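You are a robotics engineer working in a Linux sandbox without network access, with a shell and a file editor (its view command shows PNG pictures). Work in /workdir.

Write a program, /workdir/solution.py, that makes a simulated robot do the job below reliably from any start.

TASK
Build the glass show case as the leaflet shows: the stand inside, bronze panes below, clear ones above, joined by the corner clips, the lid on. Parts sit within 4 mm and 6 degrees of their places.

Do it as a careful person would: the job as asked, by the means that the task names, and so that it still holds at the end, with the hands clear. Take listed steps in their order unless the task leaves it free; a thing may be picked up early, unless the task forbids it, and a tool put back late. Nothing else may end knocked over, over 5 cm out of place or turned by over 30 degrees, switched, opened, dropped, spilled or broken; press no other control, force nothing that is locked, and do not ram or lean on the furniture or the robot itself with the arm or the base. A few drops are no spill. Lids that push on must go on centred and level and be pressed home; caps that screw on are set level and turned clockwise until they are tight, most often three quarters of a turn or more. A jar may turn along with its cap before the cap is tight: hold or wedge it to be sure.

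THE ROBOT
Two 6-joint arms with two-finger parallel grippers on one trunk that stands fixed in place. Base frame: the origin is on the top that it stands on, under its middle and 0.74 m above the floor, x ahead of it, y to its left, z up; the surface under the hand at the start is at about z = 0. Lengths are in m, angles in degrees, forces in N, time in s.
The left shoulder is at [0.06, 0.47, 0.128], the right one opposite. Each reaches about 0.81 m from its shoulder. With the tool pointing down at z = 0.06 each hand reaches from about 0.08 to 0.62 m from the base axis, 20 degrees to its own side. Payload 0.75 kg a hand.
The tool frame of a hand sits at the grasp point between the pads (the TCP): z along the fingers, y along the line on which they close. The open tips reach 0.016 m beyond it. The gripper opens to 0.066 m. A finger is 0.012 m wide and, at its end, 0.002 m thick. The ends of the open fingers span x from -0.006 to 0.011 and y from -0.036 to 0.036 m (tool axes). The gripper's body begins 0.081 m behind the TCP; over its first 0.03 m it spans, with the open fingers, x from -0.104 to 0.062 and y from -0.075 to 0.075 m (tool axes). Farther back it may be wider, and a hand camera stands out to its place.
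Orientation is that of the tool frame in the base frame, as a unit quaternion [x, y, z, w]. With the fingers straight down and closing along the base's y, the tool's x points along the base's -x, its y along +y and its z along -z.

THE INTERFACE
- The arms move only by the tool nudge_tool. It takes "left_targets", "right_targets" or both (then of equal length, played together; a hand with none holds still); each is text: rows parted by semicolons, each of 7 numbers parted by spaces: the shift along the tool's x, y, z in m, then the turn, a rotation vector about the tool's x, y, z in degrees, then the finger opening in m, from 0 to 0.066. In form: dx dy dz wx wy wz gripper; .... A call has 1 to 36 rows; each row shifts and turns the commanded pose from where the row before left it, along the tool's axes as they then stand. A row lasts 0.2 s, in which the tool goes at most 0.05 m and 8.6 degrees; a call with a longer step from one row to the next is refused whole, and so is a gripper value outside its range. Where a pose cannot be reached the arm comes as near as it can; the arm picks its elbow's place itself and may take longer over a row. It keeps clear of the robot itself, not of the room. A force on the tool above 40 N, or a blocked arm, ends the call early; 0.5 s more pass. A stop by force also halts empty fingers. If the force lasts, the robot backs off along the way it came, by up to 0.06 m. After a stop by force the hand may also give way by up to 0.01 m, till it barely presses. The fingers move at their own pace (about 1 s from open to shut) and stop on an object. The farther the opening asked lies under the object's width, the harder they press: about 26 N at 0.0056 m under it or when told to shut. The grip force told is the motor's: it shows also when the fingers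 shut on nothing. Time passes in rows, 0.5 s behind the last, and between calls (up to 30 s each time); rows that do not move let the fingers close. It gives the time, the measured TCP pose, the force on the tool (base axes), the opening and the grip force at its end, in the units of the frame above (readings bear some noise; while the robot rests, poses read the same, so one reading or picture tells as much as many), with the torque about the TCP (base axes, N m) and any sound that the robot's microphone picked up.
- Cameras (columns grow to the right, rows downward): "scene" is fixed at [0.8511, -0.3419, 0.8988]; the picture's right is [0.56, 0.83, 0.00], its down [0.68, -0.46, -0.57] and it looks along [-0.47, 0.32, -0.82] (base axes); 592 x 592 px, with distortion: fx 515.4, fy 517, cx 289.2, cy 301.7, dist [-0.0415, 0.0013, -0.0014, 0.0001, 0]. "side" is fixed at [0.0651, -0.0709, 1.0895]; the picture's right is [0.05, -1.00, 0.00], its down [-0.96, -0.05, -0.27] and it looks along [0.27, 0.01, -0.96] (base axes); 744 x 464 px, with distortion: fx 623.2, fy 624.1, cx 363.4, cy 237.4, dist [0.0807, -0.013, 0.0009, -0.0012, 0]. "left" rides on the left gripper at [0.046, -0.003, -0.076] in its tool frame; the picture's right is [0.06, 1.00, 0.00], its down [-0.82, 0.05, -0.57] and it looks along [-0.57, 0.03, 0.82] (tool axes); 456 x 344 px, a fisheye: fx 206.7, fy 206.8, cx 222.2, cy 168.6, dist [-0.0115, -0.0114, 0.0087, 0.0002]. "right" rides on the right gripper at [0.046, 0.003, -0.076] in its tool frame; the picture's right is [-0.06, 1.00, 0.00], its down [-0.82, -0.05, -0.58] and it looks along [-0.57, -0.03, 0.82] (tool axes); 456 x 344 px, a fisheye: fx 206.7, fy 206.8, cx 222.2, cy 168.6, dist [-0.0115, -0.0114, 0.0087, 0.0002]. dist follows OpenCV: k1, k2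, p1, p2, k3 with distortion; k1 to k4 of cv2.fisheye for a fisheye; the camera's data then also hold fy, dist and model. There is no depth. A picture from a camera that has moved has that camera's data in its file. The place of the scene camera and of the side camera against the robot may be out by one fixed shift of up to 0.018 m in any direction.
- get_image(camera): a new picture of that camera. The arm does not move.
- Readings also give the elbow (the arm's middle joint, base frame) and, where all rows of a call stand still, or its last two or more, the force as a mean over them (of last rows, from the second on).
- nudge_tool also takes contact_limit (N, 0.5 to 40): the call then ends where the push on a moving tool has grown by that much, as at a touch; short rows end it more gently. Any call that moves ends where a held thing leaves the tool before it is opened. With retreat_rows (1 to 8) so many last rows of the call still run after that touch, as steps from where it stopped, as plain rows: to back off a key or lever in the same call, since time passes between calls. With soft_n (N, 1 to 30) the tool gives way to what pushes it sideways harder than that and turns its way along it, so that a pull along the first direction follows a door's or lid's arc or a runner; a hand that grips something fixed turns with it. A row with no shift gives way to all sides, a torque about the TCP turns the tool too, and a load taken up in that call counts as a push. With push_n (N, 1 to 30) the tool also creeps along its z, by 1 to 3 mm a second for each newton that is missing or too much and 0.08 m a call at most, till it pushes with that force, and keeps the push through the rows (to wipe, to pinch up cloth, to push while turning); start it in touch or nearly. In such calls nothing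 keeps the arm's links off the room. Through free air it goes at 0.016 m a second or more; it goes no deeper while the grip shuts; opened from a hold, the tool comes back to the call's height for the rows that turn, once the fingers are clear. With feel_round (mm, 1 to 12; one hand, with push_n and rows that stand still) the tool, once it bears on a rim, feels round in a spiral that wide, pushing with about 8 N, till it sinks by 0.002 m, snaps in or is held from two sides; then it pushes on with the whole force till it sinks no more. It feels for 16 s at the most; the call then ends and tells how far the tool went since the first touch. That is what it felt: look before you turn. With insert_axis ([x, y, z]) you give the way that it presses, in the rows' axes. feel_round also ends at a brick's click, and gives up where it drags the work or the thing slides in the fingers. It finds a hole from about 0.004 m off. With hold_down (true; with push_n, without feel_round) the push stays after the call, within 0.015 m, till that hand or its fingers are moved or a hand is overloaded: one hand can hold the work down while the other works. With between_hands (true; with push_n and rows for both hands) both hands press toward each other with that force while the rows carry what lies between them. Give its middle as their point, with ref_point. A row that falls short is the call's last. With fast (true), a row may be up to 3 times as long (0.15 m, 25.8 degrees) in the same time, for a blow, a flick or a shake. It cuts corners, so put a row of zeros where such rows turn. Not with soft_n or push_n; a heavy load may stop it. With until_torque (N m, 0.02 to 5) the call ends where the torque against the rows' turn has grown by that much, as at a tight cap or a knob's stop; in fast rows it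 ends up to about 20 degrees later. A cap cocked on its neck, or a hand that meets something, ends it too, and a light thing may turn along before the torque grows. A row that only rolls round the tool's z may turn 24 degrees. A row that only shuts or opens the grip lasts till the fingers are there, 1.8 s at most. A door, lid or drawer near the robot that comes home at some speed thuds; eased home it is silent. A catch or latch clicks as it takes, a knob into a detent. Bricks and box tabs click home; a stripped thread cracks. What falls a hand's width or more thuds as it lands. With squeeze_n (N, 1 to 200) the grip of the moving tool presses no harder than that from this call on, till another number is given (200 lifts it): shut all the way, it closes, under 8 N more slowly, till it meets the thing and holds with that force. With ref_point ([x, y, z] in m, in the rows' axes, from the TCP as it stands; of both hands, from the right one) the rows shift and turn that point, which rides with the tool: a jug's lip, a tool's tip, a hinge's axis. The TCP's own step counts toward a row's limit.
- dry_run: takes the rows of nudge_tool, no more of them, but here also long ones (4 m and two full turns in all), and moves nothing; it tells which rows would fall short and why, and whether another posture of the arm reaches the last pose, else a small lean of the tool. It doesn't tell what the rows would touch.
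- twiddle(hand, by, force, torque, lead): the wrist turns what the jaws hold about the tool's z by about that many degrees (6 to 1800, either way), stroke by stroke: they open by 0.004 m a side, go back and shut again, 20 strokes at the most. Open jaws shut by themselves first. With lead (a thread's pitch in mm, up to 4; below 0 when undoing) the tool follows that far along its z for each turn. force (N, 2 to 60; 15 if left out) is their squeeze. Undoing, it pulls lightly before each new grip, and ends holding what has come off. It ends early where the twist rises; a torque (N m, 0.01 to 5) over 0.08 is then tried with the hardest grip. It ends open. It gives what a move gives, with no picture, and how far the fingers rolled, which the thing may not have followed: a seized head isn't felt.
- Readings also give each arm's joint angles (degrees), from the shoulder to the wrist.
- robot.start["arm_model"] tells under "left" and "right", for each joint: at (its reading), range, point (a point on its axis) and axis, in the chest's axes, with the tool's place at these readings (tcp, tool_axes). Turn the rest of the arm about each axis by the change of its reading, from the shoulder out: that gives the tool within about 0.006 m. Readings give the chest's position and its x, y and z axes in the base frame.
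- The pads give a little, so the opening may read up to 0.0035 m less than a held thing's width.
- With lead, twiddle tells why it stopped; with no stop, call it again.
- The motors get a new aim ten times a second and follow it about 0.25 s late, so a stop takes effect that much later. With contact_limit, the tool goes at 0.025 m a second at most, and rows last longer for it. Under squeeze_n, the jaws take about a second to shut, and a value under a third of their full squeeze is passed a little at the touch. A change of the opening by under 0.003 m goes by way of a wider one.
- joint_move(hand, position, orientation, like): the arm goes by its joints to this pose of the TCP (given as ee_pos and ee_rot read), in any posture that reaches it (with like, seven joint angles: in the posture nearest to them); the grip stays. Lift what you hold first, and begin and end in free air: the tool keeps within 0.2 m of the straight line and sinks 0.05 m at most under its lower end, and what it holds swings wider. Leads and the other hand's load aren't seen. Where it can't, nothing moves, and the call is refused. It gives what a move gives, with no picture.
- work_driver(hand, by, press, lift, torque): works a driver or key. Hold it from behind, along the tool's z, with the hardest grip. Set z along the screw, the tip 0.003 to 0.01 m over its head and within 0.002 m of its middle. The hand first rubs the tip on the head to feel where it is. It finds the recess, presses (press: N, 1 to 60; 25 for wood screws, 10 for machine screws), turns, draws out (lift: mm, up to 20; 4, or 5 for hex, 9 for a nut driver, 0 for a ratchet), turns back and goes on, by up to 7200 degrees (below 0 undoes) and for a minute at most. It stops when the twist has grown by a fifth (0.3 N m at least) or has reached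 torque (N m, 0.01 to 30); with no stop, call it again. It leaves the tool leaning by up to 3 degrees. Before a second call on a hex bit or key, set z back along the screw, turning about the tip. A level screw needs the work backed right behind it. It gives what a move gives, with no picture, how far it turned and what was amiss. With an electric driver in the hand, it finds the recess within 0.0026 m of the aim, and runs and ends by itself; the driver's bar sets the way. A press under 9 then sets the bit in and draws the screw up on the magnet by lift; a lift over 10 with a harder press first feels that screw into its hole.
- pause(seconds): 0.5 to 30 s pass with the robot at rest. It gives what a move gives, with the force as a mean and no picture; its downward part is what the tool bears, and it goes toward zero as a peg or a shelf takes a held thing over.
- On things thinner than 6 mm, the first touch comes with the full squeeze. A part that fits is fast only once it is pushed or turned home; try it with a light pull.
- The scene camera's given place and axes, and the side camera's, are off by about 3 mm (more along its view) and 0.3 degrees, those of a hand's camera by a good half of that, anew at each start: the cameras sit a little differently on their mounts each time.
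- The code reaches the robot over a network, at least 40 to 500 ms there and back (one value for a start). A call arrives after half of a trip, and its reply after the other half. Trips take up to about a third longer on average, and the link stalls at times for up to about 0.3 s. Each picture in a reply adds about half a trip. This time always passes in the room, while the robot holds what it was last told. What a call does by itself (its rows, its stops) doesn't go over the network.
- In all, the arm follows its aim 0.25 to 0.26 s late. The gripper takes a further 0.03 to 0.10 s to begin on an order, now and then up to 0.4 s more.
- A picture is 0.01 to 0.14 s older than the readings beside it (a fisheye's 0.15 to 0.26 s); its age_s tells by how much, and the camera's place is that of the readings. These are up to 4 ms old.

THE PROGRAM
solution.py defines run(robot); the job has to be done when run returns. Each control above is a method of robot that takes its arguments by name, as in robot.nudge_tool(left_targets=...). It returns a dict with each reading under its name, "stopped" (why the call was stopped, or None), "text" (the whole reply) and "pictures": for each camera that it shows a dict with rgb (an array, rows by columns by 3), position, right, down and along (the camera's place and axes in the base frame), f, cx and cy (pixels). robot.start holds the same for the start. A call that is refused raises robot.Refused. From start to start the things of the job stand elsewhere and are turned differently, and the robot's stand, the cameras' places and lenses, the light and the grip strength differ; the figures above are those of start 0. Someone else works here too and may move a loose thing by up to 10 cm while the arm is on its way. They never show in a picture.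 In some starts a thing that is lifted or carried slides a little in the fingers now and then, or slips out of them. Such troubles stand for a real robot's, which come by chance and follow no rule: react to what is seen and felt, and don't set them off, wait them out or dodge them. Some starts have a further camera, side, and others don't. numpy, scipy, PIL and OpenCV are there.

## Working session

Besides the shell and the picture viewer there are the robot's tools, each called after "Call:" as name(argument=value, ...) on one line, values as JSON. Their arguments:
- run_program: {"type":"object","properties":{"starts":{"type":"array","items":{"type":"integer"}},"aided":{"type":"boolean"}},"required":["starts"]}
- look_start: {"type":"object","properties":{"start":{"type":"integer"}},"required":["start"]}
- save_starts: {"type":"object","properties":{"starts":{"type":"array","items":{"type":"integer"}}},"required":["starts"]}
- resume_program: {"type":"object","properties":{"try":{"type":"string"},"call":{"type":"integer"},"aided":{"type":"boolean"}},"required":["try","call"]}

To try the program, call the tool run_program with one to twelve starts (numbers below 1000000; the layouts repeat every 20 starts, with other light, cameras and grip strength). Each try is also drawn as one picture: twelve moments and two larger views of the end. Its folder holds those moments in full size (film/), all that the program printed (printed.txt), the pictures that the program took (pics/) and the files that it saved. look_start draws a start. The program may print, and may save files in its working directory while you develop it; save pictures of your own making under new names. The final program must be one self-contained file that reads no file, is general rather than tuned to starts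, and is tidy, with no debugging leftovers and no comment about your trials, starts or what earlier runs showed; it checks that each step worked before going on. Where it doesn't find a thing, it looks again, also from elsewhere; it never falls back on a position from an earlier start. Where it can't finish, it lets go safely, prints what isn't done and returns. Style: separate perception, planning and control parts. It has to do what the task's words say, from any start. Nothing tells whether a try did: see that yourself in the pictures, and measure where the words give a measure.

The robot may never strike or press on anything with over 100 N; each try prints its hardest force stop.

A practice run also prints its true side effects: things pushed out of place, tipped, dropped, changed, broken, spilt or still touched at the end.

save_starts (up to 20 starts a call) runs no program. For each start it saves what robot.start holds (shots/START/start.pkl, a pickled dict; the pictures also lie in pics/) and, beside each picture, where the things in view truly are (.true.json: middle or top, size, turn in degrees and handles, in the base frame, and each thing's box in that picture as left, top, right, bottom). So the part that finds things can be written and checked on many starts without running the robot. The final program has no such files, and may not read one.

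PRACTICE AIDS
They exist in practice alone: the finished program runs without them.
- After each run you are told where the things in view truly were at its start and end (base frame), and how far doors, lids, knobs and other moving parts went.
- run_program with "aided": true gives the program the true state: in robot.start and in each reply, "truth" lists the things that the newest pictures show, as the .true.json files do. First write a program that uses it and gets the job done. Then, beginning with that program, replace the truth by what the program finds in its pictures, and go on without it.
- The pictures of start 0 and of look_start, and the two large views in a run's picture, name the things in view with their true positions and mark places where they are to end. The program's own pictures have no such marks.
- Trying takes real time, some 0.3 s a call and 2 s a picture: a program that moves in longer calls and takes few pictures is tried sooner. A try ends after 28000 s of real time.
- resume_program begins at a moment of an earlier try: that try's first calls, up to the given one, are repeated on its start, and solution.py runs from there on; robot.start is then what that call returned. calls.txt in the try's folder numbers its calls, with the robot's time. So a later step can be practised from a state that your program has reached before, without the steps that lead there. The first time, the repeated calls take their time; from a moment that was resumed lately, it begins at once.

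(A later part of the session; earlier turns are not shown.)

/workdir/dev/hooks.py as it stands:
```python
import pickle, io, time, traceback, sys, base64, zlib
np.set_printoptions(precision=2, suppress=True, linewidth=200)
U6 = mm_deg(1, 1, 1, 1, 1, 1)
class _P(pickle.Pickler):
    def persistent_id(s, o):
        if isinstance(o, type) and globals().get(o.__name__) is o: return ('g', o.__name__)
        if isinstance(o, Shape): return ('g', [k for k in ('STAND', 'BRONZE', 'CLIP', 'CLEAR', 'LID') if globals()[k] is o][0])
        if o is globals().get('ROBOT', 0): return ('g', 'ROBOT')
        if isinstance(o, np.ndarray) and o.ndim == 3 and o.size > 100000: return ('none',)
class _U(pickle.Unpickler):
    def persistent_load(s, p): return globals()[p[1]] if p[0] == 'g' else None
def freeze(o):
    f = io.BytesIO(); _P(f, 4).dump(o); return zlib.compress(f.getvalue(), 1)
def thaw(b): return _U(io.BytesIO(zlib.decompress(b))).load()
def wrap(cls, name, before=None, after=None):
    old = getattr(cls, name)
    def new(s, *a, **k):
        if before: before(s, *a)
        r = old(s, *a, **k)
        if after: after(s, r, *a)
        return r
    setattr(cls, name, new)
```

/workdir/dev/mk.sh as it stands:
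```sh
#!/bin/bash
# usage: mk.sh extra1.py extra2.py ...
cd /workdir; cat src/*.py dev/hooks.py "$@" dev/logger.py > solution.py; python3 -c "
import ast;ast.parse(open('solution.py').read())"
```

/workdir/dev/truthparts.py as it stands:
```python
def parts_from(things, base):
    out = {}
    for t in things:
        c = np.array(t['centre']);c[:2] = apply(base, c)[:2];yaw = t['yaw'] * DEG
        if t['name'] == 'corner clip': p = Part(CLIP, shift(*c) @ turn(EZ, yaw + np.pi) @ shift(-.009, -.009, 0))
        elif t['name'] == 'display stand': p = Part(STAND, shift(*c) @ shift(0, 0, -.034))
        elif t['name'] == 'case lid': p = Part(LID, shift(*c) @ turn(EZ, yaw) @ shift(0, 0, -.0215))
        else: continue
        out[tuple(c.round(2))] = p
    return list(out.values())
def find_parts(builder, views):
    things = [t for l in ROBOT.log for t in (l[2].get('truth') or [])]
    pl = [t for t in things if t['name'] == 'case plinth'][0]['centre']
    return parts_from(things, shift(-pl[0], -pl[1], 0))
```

```bash
cd /workdir; cat src/70_control.py
```

```text
# ======================================================================================
# Control
# ======================================================================================

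class Lag:
    """How far an arm's joints stay off their aims; it is learnt on the way.

    For each joint the terms are: a constant, sag under weight, friction, and friction that grows with weight.
    """

    USUAL = np.radians([(0, 0, 0.15, 0), (-0.17, -0.2, 0.42, 0.13), (0, -0.13, 0.1, 0.08),
                        (0, -0.7, 0.11, 0), (0, -0.6, 0.13, 0), (0, -0.5, 0.13, 0)])
    SPREAD = np.radians([(0.03, 0, 0.05, 0), (0.15, 0.1, 0.2, 0.08), (0.15, 0.06, 0.15, 0.06),
                         (0.04, 0.3, 0.04, 0), (0.04, 0.3, 0.04, 0), (0.04, 0, 0.04, 0)])
    NOISE = np.radians([0.12, 0.16, 0.22, 0.2, 0.25, 0.2])

    def __init__(self, arm):
        self.arm, self.terms, self.covariance = arm, self.USUAL, self.SPREAD[..., None] ** 2 * np.eye(4)

    def factors(self, joints, heading):
        weight = self.arm.weight(joints)
        return np.stack(np.broadcast_arrays(1, weight, heading, heading * np.abs(weight)), 1)

    def aim_for(self, joints, heading=0):
        """What the motors must be told for the joints to stop at these angles when they come with this heading."""
        return joints + (self.factors(joints, heading) * self.terms).sum(1)

    def learn(self, aim, joints, heading, moved):
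        factors = self.factors(joints, heading) * moved[:, None]
        leverage = np.einsum("jab,jb->ja", self.covariance, factors)
        gain = leverage / ((leverage * factors).sum(1) + self.NOISE ** 2)[:, None]
        self.terms = self.terms + gain * np.clip(aim - self.aim_for(joints, heading), -1.2 * DEG, 1.2 * DEG)[:, None]
        self.covariance = self.covariance - gain[..., None] * leverage[:, None] + (0.12 * self.SPREAD[..., None]) ** 2 * np.eye(4)


class Hand:
    """One arm with its gripper: sends it along joint paths, making up for sag and friction."""

    WAIST, SHOULDER, ELBOW, ROLL = np.eye(6)[[0, 1, 2, 5]]

    def __init__(self, robot, side, base, hands):
        self.robot, self.side, self.hands = robot, side, hands
        self.arm = Arm(side, robot.start)
        self.model = Calibration(self.arm, base)
        self.part = self.hold = self.grip = None
        self.read(robot.start)
        self.aim, self.opening = self.joints, WIDE_OPEN
        self.heading, self.lag = np.zeros(6), Lag(self.arm)
        self.lens = View(robot.start["pictures"][side])
        self.lens.blockers = self.in_own_sight(WIDE_OPEN)

    def read(self, reply):
        self.joints, self.width = self.arm.read(reply), reply[self.side + "_width"]
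        self.carry()

    def carry(self):
        if self.part is not None and self.part.holder is self:
            self.part.pose = self.tool() @ self.hold

    def tool(self):
        return self.model.tool(self.joints)

    def outline(self, joints=None):
        links = self.model.links(self.joints if joints is None else joints)
        return union([outline(links, self.width), TURRET.at(links[0])])

    def in_own_sight(self, width):
        """The parts of the hand that its camera sees, in the camera's frame."""
        return union([fingers(round(width / MM)), RAIL]).at(inverse(self.model.seat()))

    def grasp(self, part, grip, pose):
        """Notes that a part, at about this pose, is in the hand; the pads let it only slide and turn between them."""
        pad, actual = grip.tool @ shift(*PAD), inverse(pose) @ self.tool() @ shift(*PAD)
        if part.shape.round_grip:
            pad = turn(EZ, np.arctan2(actual[1, 1], actual[0, 1]) - np.arctan2(pad[1, 1], pad[0, 1])) @ pad
        slip = motion_of(inverse(pad) @ actual) * (1, 0, 1, 0, 1, 0)
        self.part, self.grip, self.hold = part, grip, inverse(pad @ motion(slip) @ shift(*-PAD))
        part.holder, part.racked = self, False
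        self.carry()

    def right_way_up(self, goal):
        """Describes the held part by that twin of it whose z points up at a goal; gives the goal for this twin."""
        twin = max(self.part.shape.twins, key=lambda each: round((goal @ each)[2, 2], 1))
        self.hold, self.grip = self.hold @ twin, self.grip._replace(tool=inverse(twin) @ self.grip.tool)
        self.carry()
        return goal @ twin

    def feels(self, grip):
        """Whether the opening is that of fingers shut on a part with this grip."""
        return max(MM, grip.width - 4.5 * MM) < self.width < grip.width + 2.5 * MM

    def has_lost_part(self):
        return self.part is not None and self.part.holder is self and self.width < MM

    def off_centre(self):
        """How far the pads hold the part from the planned point."""
        return np.linalg.norm(apply(inverse(self.hold), PAD) - apply(self.grip.tool, PAD))

    def close_on(self, part, grip, error=np.eye(4)):
        """Shuts the fingers on a part; error is how this hand's reckoning differs from that of the part's pose."""
        opening, pose = self.opening, error @ part.pose
        self.set_opening(0, 2)
        if not self.feels(grip):
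            self.set_opening(opening)
            raise Trouble(f"the fingers missed the {part.shape.name}")
        self.grasp(part, grip, pose)

    def release(self, play):
        if self.part is not None and self.part.holder is self:
            self.part.holder = None
        self.part = None
        self.set_opening(max(self.opening, self.width + 2 * MM + play))

    def spread_of_part(self, slid=0):
        """The spread of the held part's pose; slid is how much more it may have slid and turned between the pads."""
        return spread_about(self.part.pose, self.tool() @ shift(*PAD), self.part.shape.in_hand + slid)

    def present_grip(self):
        return Grip(inverse(self.hold), self.grip.width)

    def take_reply(self, reply):
        for hand in self.hands:
            hand.read(reply)

    def synchronise(self):
        """Sets the commanded pose, which the rows build on, to a known one where the hand stands."""
        aim = self.lag.aim_for(self.joints)
        pose = self.arm.tool(aim)
        like = np.insert(np.degrees(aim * self.arm.signs), 2, 0)
        try:
            self.take_reply(self.robot.joint_move(hand=self.side, position=pose[:3, 3].tolist(), like=like.tolist(),
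                                                  orientation=Rotation.from_matrix(pose[:3, :3]).as_quat().tolist()))
        except self.robot.Refused:
            aim = self.joints
        self.aim, self.heading = aim, np.zeros(6)

    def send(self, aims):
        """Plays one row for each aim."""
        for first in range(0, len(aims), 36):
            poses = [self.arm.tool(aim) for aim in [self.aim] + aims[first:first + 36]]
            steps = [motion_of(inverse(one) @ other) / np.repeat([1, DEG], 3) for one, other in zip(poses, poses[1:])]
            rows = "; ".join(" ".join(f"{value:.7f}" for value in [*step, self.opening]) for step in steps)
            try:
                reply = self.robot.nudge_tool(**{self.side + "_targets": rows})
            except self.robot.Refused as refusal:
                self.synchronise()
                raise Trouble(f"the {self.side} arm refused a move: {refusal}") from refusal
            self.aim = aims[first:first + 36][-1]
            self.take_reply(reply)
            if reply["stopped"] or "out of reach" in reply["text"]:
                for hand in self.hands if reply["stopped"] else [self]:
                    hand.synchronise()
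                raise Trouble(f"the {self.side} arm: {reply['stopped'] or 'out of reach'}")
            for hand in self.hands:
                if hand.has_lost_part():
                    raise Trouble(f"the {hand.part.shape.name} slipped out of the {hand.side} hand")

    def play(self, path, free):
        """Goes through postures, one for each row; in free air it learns how far the joints fall short."""
        aims, run = [], np.zeros(6)
        for before, joints in zip([self.joints] + path, path):
            step = joints - before
            run = step + run * (run * step >= 0)
            self.heading = np.clip(self.heading + step / (0.06 * DEG), -1, 1)
            aims += [self.lag.aim_for(each, self.heading) for each in ((joints,) if aims else (before, joints))]
        self.send(aims + aims[-1:])
        if free:
            self.lag.learn(self.aim, self.joints, self.heading, np.abs(run) > 0.5 * DEG)

    def follow(self, waypoints):
        """Goes through joint waypoints in free air, easing in and out at each."""
        path = [self.joints]
        for waypoint in waypoints:
            path += self.leg(path[-1], waypoint)
        self.play(path[1:], True)

    def leg(self, start, end):
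        """Rows between two postures that keep well within what a row may move."""
        count = 1
        while True:
            shares = np.linspace(0, 1, count + 1)
            shares = shares - 0.6 * np.sin(2 * np.pi * shares) / (2 * np.pi) * min(1, 6 / count)
            path = [start + share * (end - start) for share in shares]
            poses = [self.arm.tool(joints) for joints in path]
            steps = np.array([offset(one, other) for one, other in zip(poses, poses[1:])])
            excess = (np.linalg.norm(steps.reshape(-1, 2, 3), axis=2) / (0.036, 7.5 * DEG)).max()
            if excess <= 1:
                return path[1:]
            count = max(count + 1, int(count * excess))

    def glide(self, tools, pace=4 * MM, free=False):
        """Goes in straight lines through tool poses."""
        path = []
        for before, tool in zip([self.tool()] + tools, tools):
            step = offset(before, tool)
            count = int(max(np.linalg.norm(step[:3]), 0.1 * np.linalg.norm(step[3:])) / pace) + 1
            path += [self.model.solve(nudged(before, step * share / count)) for share in range(1, count + 1)]
        if any(joints is None for joints in path):
            raise Trouble(f"the {self.side} arm cannot reach that far")
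        self.play(path, free)

    def reach(self, tools, tolerance, pace=6 * MM):
        """Glides through tool poses in free air, and once or twice more to the last while the pads are not there."""
        self.glide(tools, pace, True)
        if np.linalg.norm(self.misses(tools[-1], PAD)) > tolerance + 9 * MM:
            raise Trouble(f"something is in the way of the {self.side} hand")
        for _ in range(2):
            if np.linalg.norm(self.misses(tools[-1], PAD)) > tolerance:
                self.glide(tools[-1:], pace, True)

    def misses(self, tool, points, joints=None):
        """How far points of the tool frame are from where they would be at a tool pose."""
        return apply(tool, points) - apply(self.model.tool(self.joints if joints is None else joints), points)

    def nearest(self, tool, points):
        """The joints that bring points of the tool frame nearest to their goals while the elbow stays as it is."""
        joints, moving = self.joints.copy(), self.ELBOW == 0
        weights = 1 / (np.array([0.15, 0.15, 0.6]) * MM * np.sqrt(len(points)))
        for _ in range(3):
            jacobian = np.kron(np.eye(2), self.model.base()[:3, :3]) @ self.arm.jacobian(joints)[:, moving]
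            rows = weights[:, None] * swing(points @ tool[:3, :3].T) @ jacobian
            wanted = np.r_[(self.misses(tool, points, joints) * weights).ravel(), offset(self.model.tool(joints), tool)[3:] / DEG]
            joints[moving] += np.linalg.lstsq(np.r_[rows.reshape(-1, 5), jacobian[3:] / DEG], wanted, rcond=None)[0]
        return joints

    def astray(self, tool, points):
        """How far sideways of their goals a stroke of the shoulder alone would take the points."""
        goal = self.nearest(tool, points)
        stroked = self.joints + self.SHOULDER * (goal - self.joints)
        return np.linalg.norm(self.misses(self.model.tool(goal), points, stroked)[:, :2], axis=1).max()

    def line_up(self, tool, points, tolerance):
        """Sets the wrist and waist so that a stroke of the shoulder alone takes the points to their goals.

        Shoulder and elbow have much friction and rest meanwhile. The wrist takes no small steps, so it gets a jolt.
        """
        trim, light = np.zeros(6), 1 - self.SHOULDER - self.ELBOW
        for attempt in range(4):
            if self.astray(tool, points) < tolerance * (1 + 0.2 * attempt):
                return
            step = light * (self.nearest(tool, points) - self.joints)
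            self.heading = self.ROLL + self.WAIST * np.clip(self.heading + step / (0.03 * DEG), -1, 1)
            goal = self.joints + step
            aim = self.lag.aim_for(goal, self.heading * (1 - 0.5 * self.WAIST)) + trim
            self.send([aim - 5 * DEG * self.ROLL] + [aim] * 3)
            trim = 0.5 * trim + 0.4 * light * np.clip(goal - self.joints, -0.4 * DEG, 0.4 * DEG)

    def stroke(self, height, point):
        """Lowers a point of the tool frame to a height with the shoulder alone."""
        now, lower = (apply(self.model.tool(self.joints + step * self.SHOULDER), point)[2] for step in (0, DEG))
        angle = (height - now) / (lower - now) * DEG
        taken_up = self.aim + self.SHOULDER * (self.lag.aim_for(self.joints, 1) - self.aim)
        self.send([taken_up + share * angle * self.SHOULDER for share in (0, 0.3, 0.6, 0.85, 1, 1)])
        self.heading = np.where(self.SHOULDER, 1, self.heading)

    def set_opening(self, opening, rows=1):
        self.opening = float(np.clip(opening, 0, WIDE_OPEN))
        self.send([self.aim] * rows)
```

```bash
cd /workdir; dev/mk.sh && time python3 dev/plan.py 2 8 2>&1 | cut -c1-220; python3 -m pyflakes solution.py 2>&1 | head
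```

```text
2 clear pane left [  89. -175.] rest - -> [  0.  61. 139.] True cost 2.5 leans 52 15 [ 117.   64.   58. -113.] [ 63.  14.  91. 116.] 7.0s ('PASS', array([-0.15,  0.1 ,  0.18]), array([0., 1.]), array([-0.04,  0.  ,  0.1 
python3.13: No module named pyflakes
real	1m51.841s
user	1m50.650s
sys	0m0.218s
```

Call:
run_program(starts=[340,341,342,345,346,348,349,350,352,354,359,362], aided=true)

```text
start 340: the program ran to its end; ended at 1252 s after 535 calls; force stops 0; side effects: none; picture: runs/020_start340/film.png
truly, at the start (base frame, m): display stand middle [0.545, 0.352, 0.019], turned 83.0 degrees; case lid middle [0.364, -0.406, 0.037], turned -104.0 degrees; bronze pane middle [0.31, 0.175, 0.07], turned -90.0 degrees; clear pane middle [0.31, -0.175, 0.07], turned -90.0 degrees; corner clip middle [0.347, 0.368, 0.031], turned 16.0 degrees; bronze pane middle [0.352, 0.175, 0.07], turned -90.0 degrees; clear pane middle [0.352, -0.175, 0.07], turned -90.0 degrees; corner clip middle [0.307, 0.288, 0.031], turned 73.0 degrees; bronze pane middle [0.394, 0.175, 0.07], turned -90.0 degrees; clear pane middle [0.394, -0.175, 0.07], turned -90.0 degrees; corner clip middle [0.425, 0.382, 0.031], turned 103.0 degrees; bronze pane middle [0.436, 0.175, 0.07], turned -90.0 degrees; clear pane middle [0.436, -0.175, 0.07], turned -90.0 degrees; corner clip middle [0.389, 0.309, 0.031], turned -12.0 degrees; case plinth middle [0.305, 0.0, 0.029], turned -90.0 degrees; show case job board middle [0.335, 0.0, 0.016], turned -90.0 degrees
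truly, at the end (base frame, m): display stand middle [0.305, 0.0, 0.061], turned 60.0 degrees; case lid middle [0.305, 0.001, 0.26], turned -180.0 degrees; bronze pane middle [0.305, -0.061, 0.082], turned 0.0 degrees; clear pane middle [0.366, 0.0, 0.193], turned -90.0 degrees; corner clip middle [0.252, -0.052, 0.137], turned -180.0 degrees; bronze pane middle [0.366, 0.0, 0.082], turned -90.0 degrees; clear pane middle [0.244, 0.001, 0.193], turned -90.0 degrees; corner clip middle [0.358, 0.053, 0.137], turned 0.0 degrees; bronze pane middle [0.244, 0.001, 0.082], turned 90.0 degrees; clear pane middle [0.305, 0.062, 0.193], turned 0.0 degrees; corner clip middle [0.358, -0.052, 0.137], turned -90.0 degrees; bronze pane middle [0.305, 0.062, 0.082], turned -180.0 degrees; clear pane middle [0.305, -0.06, 0.193], turned -180.0 degrees; corner clip middle [0.252, 0.053, 0.137], turned 90.0 degrees; show case leaflet middle [0.61, -0.33, 0.133], turned -90.0 degrees
Setback: the bronze pane does not sit.
Setback: the clear pane slipped out of the right hand.
The show case is built.
calls 535 real 2486 in calls 1798

start 341: the program ran to its end; ended at 1318 s after 524 calls; force stops 1, the hardest at 42 N; side effects: none; picture: runs/020_start341/film.png
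truly, at the start (base frame, m): display stand middle [0.382, 0.41, 0.019], turned -172.0 degrees; case lid middle [0.307, -0.423, 0.037], turned -4.0 degrees; bronze pane middle [0.26, 0.125, 0.07], turned -90.0 degrees; clear pane middle [0.26, -0.225, 0.07], turned -90.0 degrees; corner clip middle [0.182, 0.337, 0.031], turned 101.0 degrees; bronze pane middle [0.302, 0.125, 0.07], turned -90.0 degrees; clear pane middle [0.302, -0.225, 0.07], turned -90.0 degrees; corner clip middle [0.229, 0.251, 0.031], turned -44.0 degrees; bronze pane middle [0.344, 0.125, 0.07], turned -90.0 degrees; clear pane middle [0.344, -0.225, 0.07], turned -90.0 degrees; corner clip middle [0.339, 0.406, 0.014], turned 151.0 degrees; bronze pane middle [0.386, 0.125, 0.07], turned -90.0 degrees; clear pane middle [0.386, -0.225, 0.07], turned -90.0 degrees; corner clip middle [0.335, 0.245, 0.031], turned 180.0 degrees; case plinth middle [0.255, -0.05, 0.029], turned -90.0 degrees; show case job board middle [0.285, -0.05, 0.016], turned -90.0 degrees
truly, at the end (base frame, m): display stand middle [0.255, -0.05, 0.061], turned 104.0 degrees; case lid middle [0.255, -0.05, 0.26], turned 0.0 degrees; bronze pane middle [0.255, -0.111, 0.082], turned -180.0 degrees; clear pane middle [0.255, -0.112, 0.193], turned -180.0 degrees; corner clip middle [0.202, -0.103, 0.137], turned 180.0 degrees; bronze pane middle [0.316, -0.05, 0.082], turned -90.0 degrees; clear pane middle [0.317, -0.049, 0.193], turned -90.0 degrees; corner clip middle [0.203, 0.003, 0.137], turned 90.0 degrees; bronze pane middle [0.255, 0.011, 0.082], turned 0.0 degrees; clear pane middle [0.254, 0.011, 0.193], turned 180.0 degrees; corner clip middle [0.308, -0.103, 0.137], turned -90.0 degrees; bronze pane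 middle [0.194, -0.05, 0.082], turned -90.0 degrees; clear pane middle [0.194, -0.049, 0.193], turned 90.0 degrees; corner clip middle [0.308, 0.003, 0.137], turned 0.0 degrees; show case leaflet middle [0.56, -0.38, 0.133], turned -90.0 degrees; case plinth middle [0.255, -0.05, 0.029], turned -90.0 degrees
Setback: the clip is not where it was.
Setback: the clip is not where it was.
Setback: the left arm: stopped in row 8 (left hand): the force on the tool passed its limit at 42 N (the readings are from after the stop); the commanded pose is now the measured one.
Setback: the clip is not where it was.
Setback: the clip is not where it was.
Setback: the clip is not where it was.
Setback: the clip is not where it was.
Setback: something is in the way of the left hand.
The show case is built.
calls 524 real 2500 in calls 1794

start 342: the program ran to its end; ended at 1110 s after 510 calls; force stops 0; side effects: none; picture: runs/020_start342/film.png
truly, at the start (base frame, m): display stand middle [0.499, 0.326, 0.049], turned -139.0 degrees; case lid middle [0.325, -0.379, 0.037], turned 57.0 degrees; bronze pane middle [0.31, 0.175, 0.07], turned -90.0 degrees; clear pane middle [0.31, -0.175, 0.07], turned -90.0 degrees; corner clip middle [0.309, 0.406, 0.031], turned 150.0 degrees; bronze pane middle [0.352, 0.175, 0.07], turned -90.0 degrees; clear pane middle [0.352, -0.175, 0.07], turned -90.0 degrees; corner clip middle [0.29, 0.303, 0.031], turned 177.0 degrees; bronze pane middle [0.394, 0.175, 0.07], turned -90.0 degrees; clear pane middle [0.394, -0.175, 0.07], turned -90.0 degrees; corner clip middle [0.393, 0.444, 0.008], turned 158.0 degrees; bronze pane middle [0.436, 0.175, 0.07], turned -90.0 degrees; clear pane middle [0.436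, -0.175, 0.07], turned -90.0 degrees; corner clip middle [0.403, 0.357, 0.031], turned -133.0 degrees; case plinth middle [0.305, 0.0, 0.029], turned -90.0 degrees; show case job board middle [0.335, 0.0, 0.016], turned -90.0 degrees
truly, at the end (base frame, m): display stand middle [0.306, 0.0, 0.061], turned -154.0 degrees; case lid middle [0.306, -0.001, 0.26], turned 180.0 degrees; bronze pane middle [0.305, -0.061, 0.082], turned 0.0 degrees; clear pane middle [0.306, 0.06, 0.193], turned 0.0 degrees; corner clip middle [0.253, -0.053, 0.137], turned -180.0 degrees; bronze pane middle [0.367, 0.0, 0.082], turned -90.0 degrees; clear pane middle [0.368, -0.001, 0.193], turned -90.0 degrees; corner clip middle [0.36, 0.052, 0.137], turned 0.0 degrees; bronze pane middle [0.244, 0.0, 0.082], turned 90.0 degrees; clear pane middle [0.244, -0.001, 0.193], turned -90.0 degrees; corner clip middle [0.252, 0.052, 0.137], turned 90.0 degrees; bronze pane middle [0.305, 0.061, 0.082], turned 0.0 degrees; clear pane middle [0.306, -0.062, 0.193], turned -180.0 degrees; corner clip middle [0.36, -0.053, 0.137], turned -90.0 degrees; show case leaflet middle [0.61, -0.33, 0.133], turned -90.0 degrees
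Setback: the clip lay badly in the fingers.
Setback: the clip lay badly in the fingers.
Setback: the clip lay badly in the fingers.
The show case is built.
calls 510 real 2255 in calls 1668

start 345: the program ran to its end; ended at 1039 s after 475 calls; force stops 0; side effects: none; picture: runs/020_start345/film.png
truly, at the start (base frame, m): display stand middle [0.463, 0.333, 0.049], turned 15.0 degrees; case lid middle [0.327, -0.413, 0.037], turned 145.0 degrees; bronze pane middle [0.31, 0.125, 0.07], turned -90.0 degrees; clear pane middle [0.31, -0.225, 0.07], turned -90.0 degrees; corner clip middle [0.242, 0.296, 0.031], turned -111.0 degrees; bronze pane middle [0.352, 0.125, 0.07], turned -90.0 degrees; clear pane middle [0.352, -0.225, 0.07], turned -90.0 degrees; corner clip middle [0.223, 0.229, 0.031], turned -81.0 degrees; bronze pane middle [0.394, 0.125, 0.07], turned -90.0 degrees; clear pane middle [0.394, -0.225, 0.07], turned -90.0 degrees; corner clip middle [0.329, 0.372, 0.031], turned -167.0 degrees; bronze pane middle [0.436, 0.125, 0.07], turned -90.0 degrees; clear pane middle [0.436, -0.225, 0.07], turned -90.0 degrees; corner clip middle [0.376, 0.266, 0.031], turned 75.0 degrees; case plinth middle [0.305, -0.05, 0.029], turned -90.0 degrees; show case job board middle [0.335, -0.05, 0.016], turned -90.0 degrees
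truly, at the end (base frame, m): display stand middle [0.305, -0.05, 0.061], turned -15.0 degrees; case lid middle [0.307, -0.048, 0.26], turned 90.0 degrees; bronze pane middle [0.306, -0.111, 0.082], turned 180.0 degrees; clear pane middle [0.305, 0.013, 0.193], turned 180.0 degrees; corner clip middle [0.358, 0.004, 0.137], turned 0.0 degrees; bronze pane middle [0.366, -0.05, 0.082], turned -90.0 degrees; clear pane middle [0.367, -0.049, 0.193], turned -90.0 degrees; corner clip middle [0.253, 0.004, 0.137], turned 90.0 degrees; bronze pane middle [0.306, 0.012, 0.082], turned 0.0 degrees; clear pane middle [0.245, -0.048, 0.193], turned -90.0 degrees; corner clip middle [0.253, -0.102, 0.137], turned 180.0 degrees; bronze pane middle [0.244, -0.05, 0.082], turned -90.0 degrees; clear pane middle [0.305, -0.11, 0.193], turned 180.0 degrees; corner clip middle [0.358, -0.102, 0.137], turned -90.0 degrees; show case leaflet middle [0.61, -0.38, 0.133], turned -90.0 degrees; case plinth middle [0.305, -0.05, 0.029], turned -90.0 degrees
Setback: the clip is not where it was.
The show case is built.
calls 475 real 2215 in calls 1606

start 346: the program ran to its end; ended at 1206 s after 537 calls; force stops 0; side effects: none; picture: runs/020_start346/film.png
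truly, at the start (base frame, m): display stand middle [0.43, 0.455, 0.019], turned 178.0 degrees; case lid middle [0.335, -0.414, 0.037], turned -177.0 degrees; bronze pane middle [0.31, 0.175, 0.07], turned -90.0 degrees; clear pane middle [0.31, -0.175, 0.07], turned -90.0 degrees; corner clip middle [0.262, 0.402, 0.031], turned -24.0 degrees; bronze pane middle [0.352, 0.175, 0.07], turned -90.0 degrees; clear pane middle [0.352, -0.175, 0.07], turned -90.0 degrees; corner clip middle [0.267, 0.344, 0.031], turned -167.0 degrees; bronze pane middle [0.394, 0.175, 0.07], turned -90.0 degrees; clear pane middle [0.394, -0.175, 0.07], turned -90.0 degrees; corner clip middle [0.333, 0.419, 0.031], turned -50.0 degrees; bronze pane middle [0.436, 0.175, 0.07], turned -90.0 degrees; clear pane middle [0.436, -0.175, 0.07], turned -90.0 degrees; corner clip middle [0.334, 0.331, 0.031], turned -52.0 degrees; case plinth middle [0.305, 0.0, 0.029], turned -90.0 degrees; show case job board middle [0.335, 0.0, 0.016], turned -90.0 degrees
truly, at the end (base frame, m): display stand middle [0.305, 0.0, 0.061], turned 95.0 degrees; case lid middle [0.305, 0.0, 0.26], turned 180.0 degrees; bronze pane middle [0.305, -0.061, 0.082], turned 0.0 degrees; clear pane middle [0.306, -0.061, 0.193], turned 180.0 degrees; corner clip middle [0.252, -0.053, 0.137], turned 180.0 degrees; bronze pane middle [0.366, 0.0, 0.082], turned -90.0 degrees; clear pane middle [0.367, 0.0, 0.193], turned -90.0 degrees; corner clip middle [0.359, 0.053, 0.137], turned 0.0 degrees; bronze pane middle [0.244, 0.001, 0.082], turned 90.0 degrees; clear pane middle [0.243, 0.002, 0.193], turned -90.0 degrees; corner clip middle [0.358, -0.053, 0.137], turned -90.0 degrees; bronze pane middle [0.305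, 0.062, 0.082], turned 0.0 degrees; clear pane middle [0.304, 0.062, 0.193], turned 0.0 degrees; corner clip middle [0.252, 0.053, 0.137], turned 90.0 degrees; show case leaflet middle [0.61, -0.33, 0.133], turned -90.0 degrees
Setback: there is no free way for the left arm.
Setback: there is no way to move the clear pane.
The show case is built.
calls 537 real 2508 in calls 1815

start 348: the program ran to its end; ended at 854 s after 365 calls; force stops 1, the hardest at 40 N; side effects: case clip2 is still touched; picture: runs/020_start348/film.png
truly, at the start (base frame, m): display stand middle [0.445, 0.239, 0.049], turned -21.0 degrees; case lid middle [0.342, -0.467, 0.037], turned -144.0 degrees; bronze pane middle [0.26, 0.125, 0.07], turned -90.0 degrees; clear pane middle [0.26, -0.225, 0.07], turned -90.0 degrees; corner clip middle [0.223, 0.323, 0.031], turned 51.0 degrees; bronze pane middle [0.302, 0.125, 0.07], turned -90.0 degrees; clear pane middle [0.302, -0.225, 0.07], turned -90.0 degrees; corner clip middle [0.266, 0.254, 0.031], turned 100.0 degrees; bronze pane middle [0.344, 0.125, 0.07], turned -90.0 degrees; clear pane middle [0.344, -0.225, 0.07], turned -90.0 degrees; corner clip middle [0.294, 0.412, 0.008], turned -169.0 degrees; bronze pane middle [0.386, 0.125, 0.07], turned -90.0 degrees; clear pane middle [0.386, -0.225, 0.07], turned -90.0 degrees; corner clip middle [0.345, 0.29, 0.031], turned -28.0 degrees; show case leaflet middle [0.56, -0.38, 0.133], turned -90.0 degrees; case plinth middle [0.255, -0.05, 0.029], turned -90.0 degrees
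truly, at the end (base frame, m): display stand middle [0.255, -0.05, 0.061], turned -21.0 degrees; case lid middle [0.342, -0.467, 0.037], turned -144.0 degrees; bronze pane middle [0.256, -0.111, 0.082], turned -180.0 degrees; clear pane middle [0.26, -0.225, 0.07], turned -90.0 degrees; corner clip middle [0.307, 0.002, 0.138], turned 0.0 degrees; bronze pane middle [0.316, -0.05, 0.082], turned -90.0 degrees; clear pane middle [0.302, -0.225, 0.07], turned -90.0 degrees; corner clip middle [0.307, -0.102, 0.138], turned -90.0 degrees; bronze pane middle [0.255, 0.011, 0.082], turned -180.0 degrees; clear pane middle [0.344, -0.225, 0.07], turned -90.0 degrees; corner clip middle [0.262, 0.447, 0.192], turned 83.0 degrees; bronze pane middle [0.194, -0.051, 0.082], turned -90.0 degrees; clear pane middle [0.386, -0.225, 0.07], turned -90.0 degrees; corner clip middle [0.203, -0.103, 0.138], turned -180.0 degrees; show case leaflet middle [0.56, -0.38, 0.133], turned -90.0 degrees; case plinth middle [0.255, -0.05, 0.029], turned -90.0 degrees
Setback: the clip has slid in the fingers.
Setback: the left arm: stopped in row 6 (left hand): the force on the tool passed its limit at 40 N (the readings are from after the stop); the commanded pose is now the measured one.
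Setback: there is no way to move the clip.
Setback: there is no way to move the clip.
Setback: there is no way to move the clip.
Setback: there is no way to move the clip.
Setback: there is no way to move the clip.
Setback: there is no way to move the clip.
Setback: there is no way to move the clip.
Setback: there is no way to move the clip.
Setback: there is no way to move the clip.
Setback: there is no way to move the clip.
Setback: there is no way to move the clip.
Setback: there is no way to move the clip.
Setback: there is no way to move the clip.
Setback: there is no way to move the clip.
Setback: there is no way to move the clip.
Setback: there is no way to move the clip.
Setback: there is no way to move the clip.
Setback: there is no way to move the clip.
Setback: there is no way to move the clip.
Setback: there is no way to move the clip.
Setback: there is no way to move the clip.
Setback: there is no way to move the clip.
Giving up: too many steps have failed.
Not built in: 1 x clip, 4 x clear pane, 1 x lid.
calls 365 real 1804 in calls 1334

start 349: the program ran to its end; ended at 1262 s after 482 calls; force stops 0; side effects: none; picture: runs/020_start349/film.png
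truly, at the start (base frame, m): display stand middle [0.387, 0.254, 0.049], turned 132.0 degrees; case lid middle [0.298, -0.485, 0.034], turned 1.0 degrees; bronze pane middle [0.26, 0.125, 0.07], turned -90.0 degrees; clear pane middle [0.26, -0.225, 0.07], turned -90.0 degrees; corner clip middle [0.242, 0.396, 0.016], turned 174.0 degrees; bronze pane middle [0.302, 0.125, 0.07], turned -90.0 degrees; clear pane middle [0.302, -0.225, 0.07], turned -90.0 degrees; corner clip middle [0.196, 0.269, 0.031], turned 113.0 degrees; bronze pane middle [0.344, 0.125, 0.07], turned -90.0 degrees; clear pane middle [0.344, -0.225, 0.07], turned -90.0 degrees; corner clip middle [0.303, 0.39, 0.016], turned -145.0 degrees; bronze pane middle [0.386, 0.125, 0.07], turned -90.0 degrees; clear pane middle [0.386, -0.225, 0.07], turned -90.0 degrees; corner clip middle [0.316, 0.264, 0.031], turned -144.0 degrees; case plinth middle [0.255, -0.05, 0.029], turned -90.0 degrees; show case job board middle [0.285, -0.05, 0.016], turned -90.0 degrees
truly, at the end (base frame, m): display stand middle [0.255, -0.049, 0.061], turned 131.0 degrees; case lid middle [0.254, -0.049, 0.26], turned 0.0 degrees; bronze pane middle [0.255, -0.111, 0.082], turned -180.0 degrees; clear pane middle [0.316, -0.047, 0.193], turned -90.0 degrees; bronze pane middle [0.316, -0.049, 0.082], turned -90.0 degrees; clear pane middle [0.193, -0.05, 0.193], turned 90.0 degrees; corner clip middle [0.307, 0.005, 0.137], turned 0.0 degrees; bronze pane middle [0.255, 0.012, 0.082], turned 180.0 degrees; clear pane middle [0.255, -0.111, 0.193], turned -180.0 degrees; corner clip middle [0.202, 0.005, 0.137], turned 90.0 degrees; bronze pane middle [0.194, -0.049, 0.082], turned -90.0 degrees; clear pane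 middle [0.254, 0.013, 0.193], turned 180.0 degrees; corner clip middle [0.308, -0.102, 0.137], turned -90.0 degrees; show case leaflet middle [0.56, -0.38, 0.133], turned -90.0 degrees; case plinth middle [0.255, -0.05, 0.029], turned -90.0 degrees
Setback: the right arm: stopped in row 13 (right hand): the held thing left the tool; the commanded pose is now the measured one.
The show case is built.
calls 482 real 2320 in calls 1815

start 350: the program ran to its end; ended at 1122 s after 537 calls; force stops 0; side effects: none; picture: runs/020_start350/film.png
truly, at the start (base frame, m): display stand middle [0.404, 0.319, 0.049], turned 61.0 degrees; case lid middle [0.31, -0.426, 0.037], turned 129.0 degrees; bronze pane middle [0.26, 0.125, 0.07], turned -90.0 degrees; clear pane middle [0.26, -0.225, 0.07], turned -90.0 degrees; corner clip middle [0.206, 0.407, 0.014], turned 24.0 degrees; bronze pane middle [0.302, 0.125, 0.07], turned -90.0 degrees; clear pane middle [0.302, -0.225, 0.07], turned -90.0 degrees; corner clip middle [0.243, 0.293, 0.031], turned 100.0 degrees; bronze pane middle [0.344, 0.125, 0.07], turned -90.0 degrees; clear pane middle [0.344, -0.225, 0.07], turned -90.0 degrees; corner clip middle [0.375, 0.403, 0.016], turned 120.0 degrees; bronze pane middle [0.386, 0.125, 0.07], turned -90.0 degrees; clear pane middle [0.386, -0.225, 0.07], turned -90.0 degrees; corner clip middle [0.324, 0.269, 0.031], turned 102.0 degrees; case plinth middle [0.255, -0.05, 0.029], turned -90.0 degrees; show case job board middle [0.285, -0.05, 0.016], turned -90.0 degrees
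truly, at the end (base frame, m): display stand middle [0.256, -0.05, 0.061], turned 167.0 degrees; case lid middle [0.255, -0.051, 0.26], turned 90.0 degrees; bronze pane middle [0.255, -0.112, 0.082], turned -180.0 degrees; clear pane middle [0.255, 0.011, 0.193], turned -180.0 degrees; corner clip middle [0.308, -0.103, 0.137], turned 0.0 degrees; bronze pane middle [0.316, -0.05, 0.082], turned -90.0 degrees; clear pane middle [0.256, -0.112, 0.193], turned 0.0 degrees; corner clip middle [0.308, 0.002, 0.137], turned 0.0 degrees; bronze pane middle [0.256, 0.011, 0.082], turned 0.0 degrees; clear pane middle [0.194, -0.051, 0.193], turned 90.0 degrees; corner clip middle [0.203, 0.002, 0.137], turned 90.0 degrees; bronze pane middle [0.194, -0.05, 0.082], turned -90.0 degrees; clear pane middle [0.316, -0.051, 0.193], turned -90.0 degrees; corner clip middle [0.203, -0.103, 0.137], turned -180.0 degrees; show case leaflet middle [0.56, -0.38, 0.133], turned -90.0 degrees; case plinth middle [0.255, -0.05, 0.029], turned -90.0 degrees
Setback: the left arm: stopped in row 7 (left hand): the held thing left the tool; the commanded pose is now the measured one.
The show case is built.
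calls 537 real 2319 in calls 1766

start 352: the program ran to its end; ended at 1171 s after 468 calls; force stops 0; side effects: none; picture: runs/020_start352/film.png
truly, at the start (base frame, m): display stand middle [0.535, 0.374, 0.034], turned -126.0 degrees; case lid middle [0.382, -0.412, 0.037], turned 113.0 degrees; bronze pane middle [0.31, 0.175, 0.07], turned -90.0 degrees; clear pane middle [0.31, -0.175, 0.07], turned -90.0 degrees; corner clip middle [0.315, 0.399, 0.031], turned 103.0 degrees; bronze pane middle [0.352, 0.175, 0.07], turned -90.0 degrees; clear pane middle [0.352, -0.175, 0.07], turned -90.0 degrees; corner clip middle [0.291, 0.3, 0.031], turned 137.0 degrees; bronze pane middle [0.394, 0.175, 0.07], turned -90.0 degrees; clear pane middle [0.394, -0.175, 0.07], turned -90.0 degrees; corner clip middle [0.364, 0.414, 0.031], turned 15.0 degrees; bronze pane middle [0.436, 0.175, 0.07], turned -90.0 degrees; clear pane middle [0.436, -0.175, 0.07], turned -90.0 degrees; corner clip middle [0.385, 0.295, 0.031], turned -180.0 degrees; case plinth middle [0.305, 0.0, 0.029], turned -90.0 degrees; show case job board middle [0.335, 0.0, 0.016], turned -90.0 degrees
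truly, at the end (base frame, m): display stand middle [0.306, 0.0, 0.061], turned -61.0 degrees; case lid middle [0.306, 0.001, 0.26], turned 90.0 degrees; bronze pane middle [0.244, 0.001, 0.082], turned -90.0 degrees; clear pane middle [0.367, -0.001, 0.193], turned -90.0 degrees; corner clip middle [0.358, -0.053, 0.137], turned -90.0 degrees; bronze pane middle [0.306, 0.061, 0.082], turned -180.0 degrees; clear pane middle [0.244, 0.0, 0.193], turned -90.0 degrees; corner clip middle [0.252, 0.053, 0.137], turned 90.0 degrees; bronze pane middle [0.366, 0.0, 0.082], turned -90.0 degrees; clear pane middle [0.305, 0.062, 0.193], turned 0.0 degrees; corner clip middle [0.358, 0.053, 0.137], turned 0.0 degrees; bronze pane middle [0.306, -0.061, 0.082], turned 0.0 degrees; clear pane middle [0.305, -0.061, 0.193], turned 180.0 degrees; corner clip middle [0.252, -0.053, 0.137], turned -180.0 degrees; show case leaflet middle [0.61, -0.33, 0.133], turned -90.0 degrees
Setback: there is no free way for the left arm.
Setback: the clear pane slipped out of the right hand.
The show case is built.
calls 468 real 2335 in calls 1723

start 354: the program ran to its end; ended at 1261 s after 525 calls; force stops 0; side effects: none; picture: runs/020_start354/film.png
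truly, at the start (base frame, m): display stand middle [0.465, 0.348, 0.049], turned -154.0 degrees; case lid middle [0.347, -0.443, 0.037], turned 176.0 degrees; bronze pane middle [0.31, 0.125, 0.07], turned -90.0 degrees; clear pane middle [0.31, -0.225, 0.07], turned -90.0 degrees; corner clip middle [0.355, 0.322, 0.031], turned 176.0 degrees; bronze pane middle [0.352, 0.125, 0.07], turned -90.0 degrees; clear pane middle [0.352, -0.225, 0.07], turned -90.0 degrees; corner clip middle [0.293, 0.271, 0.031], turned -34.0 degrees; bronze pane middle [0.394, 0.125, 0.07], turned -90.0 degrees; clear pane middle [0.394, -0.225, 0.07], turned -90.0 degrees; corner clip middle [0.396, 0.372, 0.031], turned -137.0 degrees; bronze pane middle [0.436, 0.125, 0.07], turned -90.0 degrees; clear pane middle [0.436, -0.225, 0.07], turned -90.0 degrees; corner clip middle [0.408, 0.243, 0.031], turned 157.0 degrees; case plinth middle [0.305, -0.05, 0.029], turned -90.0 degrees; show case job board middle [0.335, -0.05, 0.016], turned -90.0 degrees
truly, at the end (base frame, m): display stand middle [0.305, -0.051, 0.061], turned 176.0 degrees; case lid middle [0.306, -0.049, 0.26], turned 179.0 degrees; bronze pane middle [0.305, -0.111, 0.082], turned -180.0 degrees; clear pane middle [0.306, 0.013, 0.193], turned 180.0 degrees; corner clip middle [0.358, 0.005, 0.137], turned 0.0 degrees; bronze pane middle [0.366, -0.05, 0.082], turned -90.0 degrees; clear pane middle [0.367, -0.049, 0.193], turned -90.0 degrees; corner clip middle [0.253, 0.005, 0.137], turned 90.0 degrees; bronze pane middle [0.305, 0.012, 0.082], turned -180.0 degrees; clear pane middle [0.305, -0.111, 0.193], turned 180.0 degrees; corner clip middle [0.358, -0.103, 0.137], turned -90.0 degrees; bronze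 pane middle [0.245, -0.05, 0.082], turned -90.0 degrees; clear pane middle [0.245, -0.047, 0.193], turned -90.0 degrees; corner clip middle [0.253, -0.102, 0.137], turned -180.0 degrees; show case leaflet middle [0.61, -0.38, 0.133], turned -90.0 degrees; case plinth middle [0.305, -0.05, 0.029], turned -90.0 degrees
The show case is built.
calls 525 real 2448 in calls 1883

start 359: the program ran to its end; ended at 1121 s after 496 calls; force stops 0; side effects: none; picture: runs/020_start359/film.png
truly, at the start (base frame, m): display stand middle [0.47, 0.348, 0.034], turned -51.0 degrees; case lid middle [0.292, -0.464, 0.037], turned 142.0 degrees; bronze pane middle [0.26, 0.125, 0.07], turned -90.0 degrees; clear pane middle [0.26, -0.225, 0.07], turned -90.0 degrees; corner clip middle [0.214, 0.33, 0.031], turned -32.0 degrees; bronze pane middle [0.302, 0.125, 0.07], turned -90.0 degrees; clear pane middle [0.302, -0.225, 0.07], turned -90.0 degrees; corner clip middle [0.292, 0.225, 0.031], turned -80.0 degrees; bronze pane middle [0.344, 0.125, 0.07], turned -90.0 degrees; clear pane middle [0.344, -0.225, 0.07], turned -90.0 degrees; corner clip middle [0.314, 0.408, 0.016], turned -70.0 degrees; bronze pane middle [0.386, 0.125, 0.07], turned -90.0 degrees; clear pane middle [0.386, -0.225, 0.07], turned -90.0 degrees; corner clip middle [0.335, 0.245, 0.031], turned -180.0 degrees; case plinth middle [0.255, -0.05, 0.029], turned -90.0 degrees; show case job board middle [0.285, -0.05, 0.016], turned -90.0 degrees
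truly, at the end (base frame, m): display stand middle [0.256, -0.049, 0.061], turned -51.0 degrees; case lid middle [0.255, -0.049, 0.26], turned -180.0 degrees; bronze pane middle [0.255, -0.111, 0.082], turned 180.0 degrees; clear pane middle [0.256, 0.012, 0.193], turned -180.0 degrees; corner clip middle [0.203, -0.103, 0.137], turned 180.0 degrees; bronze pane middle [0.317, -0.05, 0.082], turned -90.0 degrees; clear pane middle [0.317, -0.049, 0.193], turned -90.0 degrees; corner clip middle [0.203, 0.004, 0.137], turned 89.0 degrees; bronze pane middle [0.255, 0.012, 0.082], turned 0.0 degrees; clear pane middle [0.194, -0.05, 0.193], turned 90.0 degrees; corner clip middle [0.309, -0.103, 0.137], turned -90.0 degrees; bronze pane middle [0.194, -0.049, 0.082], turned -90.0 degrees; clear pane middle [0.257, -0.111, 0.193], turned -180.0 degrees; corner clip middle [0.308, 0.003, 0.137], turned 0.0 degrees; show case leaflet middle [0.561, -0.401, 0.133], turned -90.0 degrees; case plinth middle [0.255, -0.049, 0.029], turned -90.0 degrees
The show case is built.
calls 496 real 2300 in calls 1778

start 362: the program ran to its end; ended at 1319 s after 517 calls; force stops 0; side effects: none; picture: runs/020_start362/film.png
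truly, at the start (base frame, m): display stand middle [0.499, 0.326, 0.049], turned -139.0 degrees; case lid middle [0.325, -0.379, 0.037], turned 57.0 degrees; bronze pane middle [0.31, 0.175, 0.07], turned -90.0 degrees; clear pane middle [0.31, -0.175, 0.07], turned -90.0 degrees; corner clip middle [0.309, 0.406, 0.031], turned 150.0 degrees; bronze pane middle [0.352, 0.175, 0.07], turned -90.0 degrees; clear pane middle [0.352, -0.175, 0.07], turned -90.0 degrees; corner clip middle [0.29, 0.303, 0.031], turned 177.0 degrees; bronze pane middle [0.394, 0.175, 0.07], turned -90.0 degrees; clear pane middle [0.394, -0.175, 0.07], turned -90.0 degrees; corner clip middle [0.393, 0.444, 0.008], turned 158.0 degrees; bronze pane middle [0.436, 0.175, 0.07], turned -90.0 degrees; clear pane middle [0.436, -0.175, 0.07], turned -90.0 degrees; corner clip middle [0.403, 0.357, 0.031], turned -133.0 degrees; case plinth middle [0.305, 0.0, 0.029], turned -90.0 degrees; show case job board middle [0.335, 0.0, 0.016], turned -90.0 degrees
truly, at the end (base frame, m): display stand middle [0.304, 0.0, 0.061], turned -48.0 degrees; case lid middle [0.325, -0.379, 0.037], turned 57.0 degrees; bronze pane middle [0.305, -0.061, 0.082], turned 0.0 degrees; clear pane middle [0.306, -0.175, 0.07], turned -90.0 degrees; corner clip middle [0.252, -0.052, 0.138], turned -179.0 degrees; bronze pane middle [0.366, 0.001, 0.082], turned -90.0 degrees; clear pane middle [0.356, -0.175, 0.07], turned -90.0 degrees; corner clip middle [0.252, 0.052, 0.138], turned 90.0 degrees; bronze pane middle [0.244, 0.0, 0.082], turned 90.0 degrees; clear pane middle [0.398, -0.175, 0.07], turned -90.0 degrees; corner clip middle [0.357, 0.053, 0.138], turned 0.0 degrees; bronze pane middle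 [0.305, 0.061, 0.082], turned -180.0 degrees; clear pane middle [0.344, -0.101, 0.143], turned 24.0 degrees; corner clip middle [0.357, -0.052, 0.138], turned -90.0 degrees; show case leaflet middle [0.61, -0.33, 0.133], turned -90.0 degrees
Setback: the left arm refused a move: row 1 steps farther than a row can; nothing moved.
Setback: the clip has slid in the fingers.
Setback: the clip is not where it was.
Setback: the right arm: stopped in row 26 (right hand): the held thing left the tool; the commanded pose is now the measured one.
Giving up: a clear pane cannot be found.
Not built in: 4 x clear pane, 1 x lid.
calls 516 real 2396 in calls 1744
```

```bash
cd /workdir; grep -v "moved\|judged\|meas " runs/020_start348/trace.txt | tail -75 | cut -c1-200 | head -56
```

```text
325    hold -0.8 -0.3 -0.1 -0.6 1.3 0.3
325   survey keys -0.7 -2.5 24.3 | -0.6 -2.4 24.9 rot 0.2 2.1 -0.5 seat -0.2 0.3 0.0 -0.0 0.0 -0.0 w 10.5
328    lined 0.2 -0.1 0.0 | 0.2 -0.1 0.1 rot -0.4 -0.1 0.2
330    hold -0.7 -0.2 0.1 -0.1 0.3 -0.1
330   survey keys -0.4 -0.9 18.2 | -0.5 -0.9 17.8 rot -0.3 -1.0 0.3 seat -0.3 0.0 0.0 -0.0 0.0 0.1 w 10.5
333    lined 0.1 -0.6 0.3 | 0.1 -0.6 0.4 rot -0.5 -0.1 0.2
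335    hold -0.7 -0.3 -0.2 -0.1 -0.1 0.0
335   survey keys -0.2 -0.9 20.1 | -0.2 -0.9 20.0 rot -0.3 -0.4 -0.1 seat -0.2 0.2 0.0 -0.0 0.0 -0.0 w 10.5
336    lined -0.1 0.4 -0.2 | -0.0 0.4 -0.1 rot -0.5 -0.2 0.1
337    stroked, above aim by -1.7 at 54.2 -53.6 127.3
340    hold -0.8 -0.0 -0.0 0.1 0.1 -0.3
340   survey keys -0.2 -0.9 -1.1 | -0.4 -1.0 -1.1 rot -0.2 0.2 0.6 seat 0.6 0.3 0.0 0.0 -0.0 -0.2 w 10.5
340   ENTERED
340 true_up
340 let_go
344 CHECKED clip 0.4 0.2 -0.7 0.0 0.4 0.3
344 FETCH clip left from 38.7 461.8 21.1 rest 2 lean 36 t 1625
350    hold 1.5 0.2 -1.1 -0.4 -1.2 -0.3
350 DELIVER left to -61.0 61.0 138.0 final cost 2.4 lean 54
350 insert
352   watcher at 12.4 -108.1 127.0
354    hold 9.4 0.4 3.5 -1.5 -14.7 0.6
354   survey keys 3.8 3.1 38.6 | 3.6 2.9 39.0 rot 10.8 -9.3 0.7 seat -0.2 -0.3 0.0 -0.0 0.0 0.0 w 27.7
354 TROUBLE the clip has slid in the fingers
354 recover
354 DELIVER left to -192.6 198.9 15.5 regrip cost 0.4 lean 39
356    hold 10.8 0.3 -1.8 -1.6 29.5 1.8
362 TROUBLE the left arm: stopped in row 6 (left hand): the force on the tool passed its limit at 40 N (the readings are from after the stop); the commanded pose is now the measured one
362 recover
363 TROUBLE there is no way to move the clip
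363 recover
363 TROUBLE there is no way to move the clip
363 recover
363 TROUBLE there is no way to move the clip
363 recover
363 TROUBLE there is no way to move the clip
363 recover
363 TROUBLE there is no way to move the clip
363 recover
363 TROUBLE there is no way to move the clip
363 recover
363 TROUBLE there is no way to move the clip
363 recover
363 TROUBLE there is no way to move the clip
363 recover
363 TROUBLE there is no way to move the clip
363 recover
363 TROUBLE there is no way to move the clip
363 recover
363 TROUBLE there is no way to move the clip
363 recover
363 TROUBLE there is no way to move the clip
363 recover
363 TROUBLE there is no way to move the clip
363 recover
363 TROUBLE there is no way to move the clip
```

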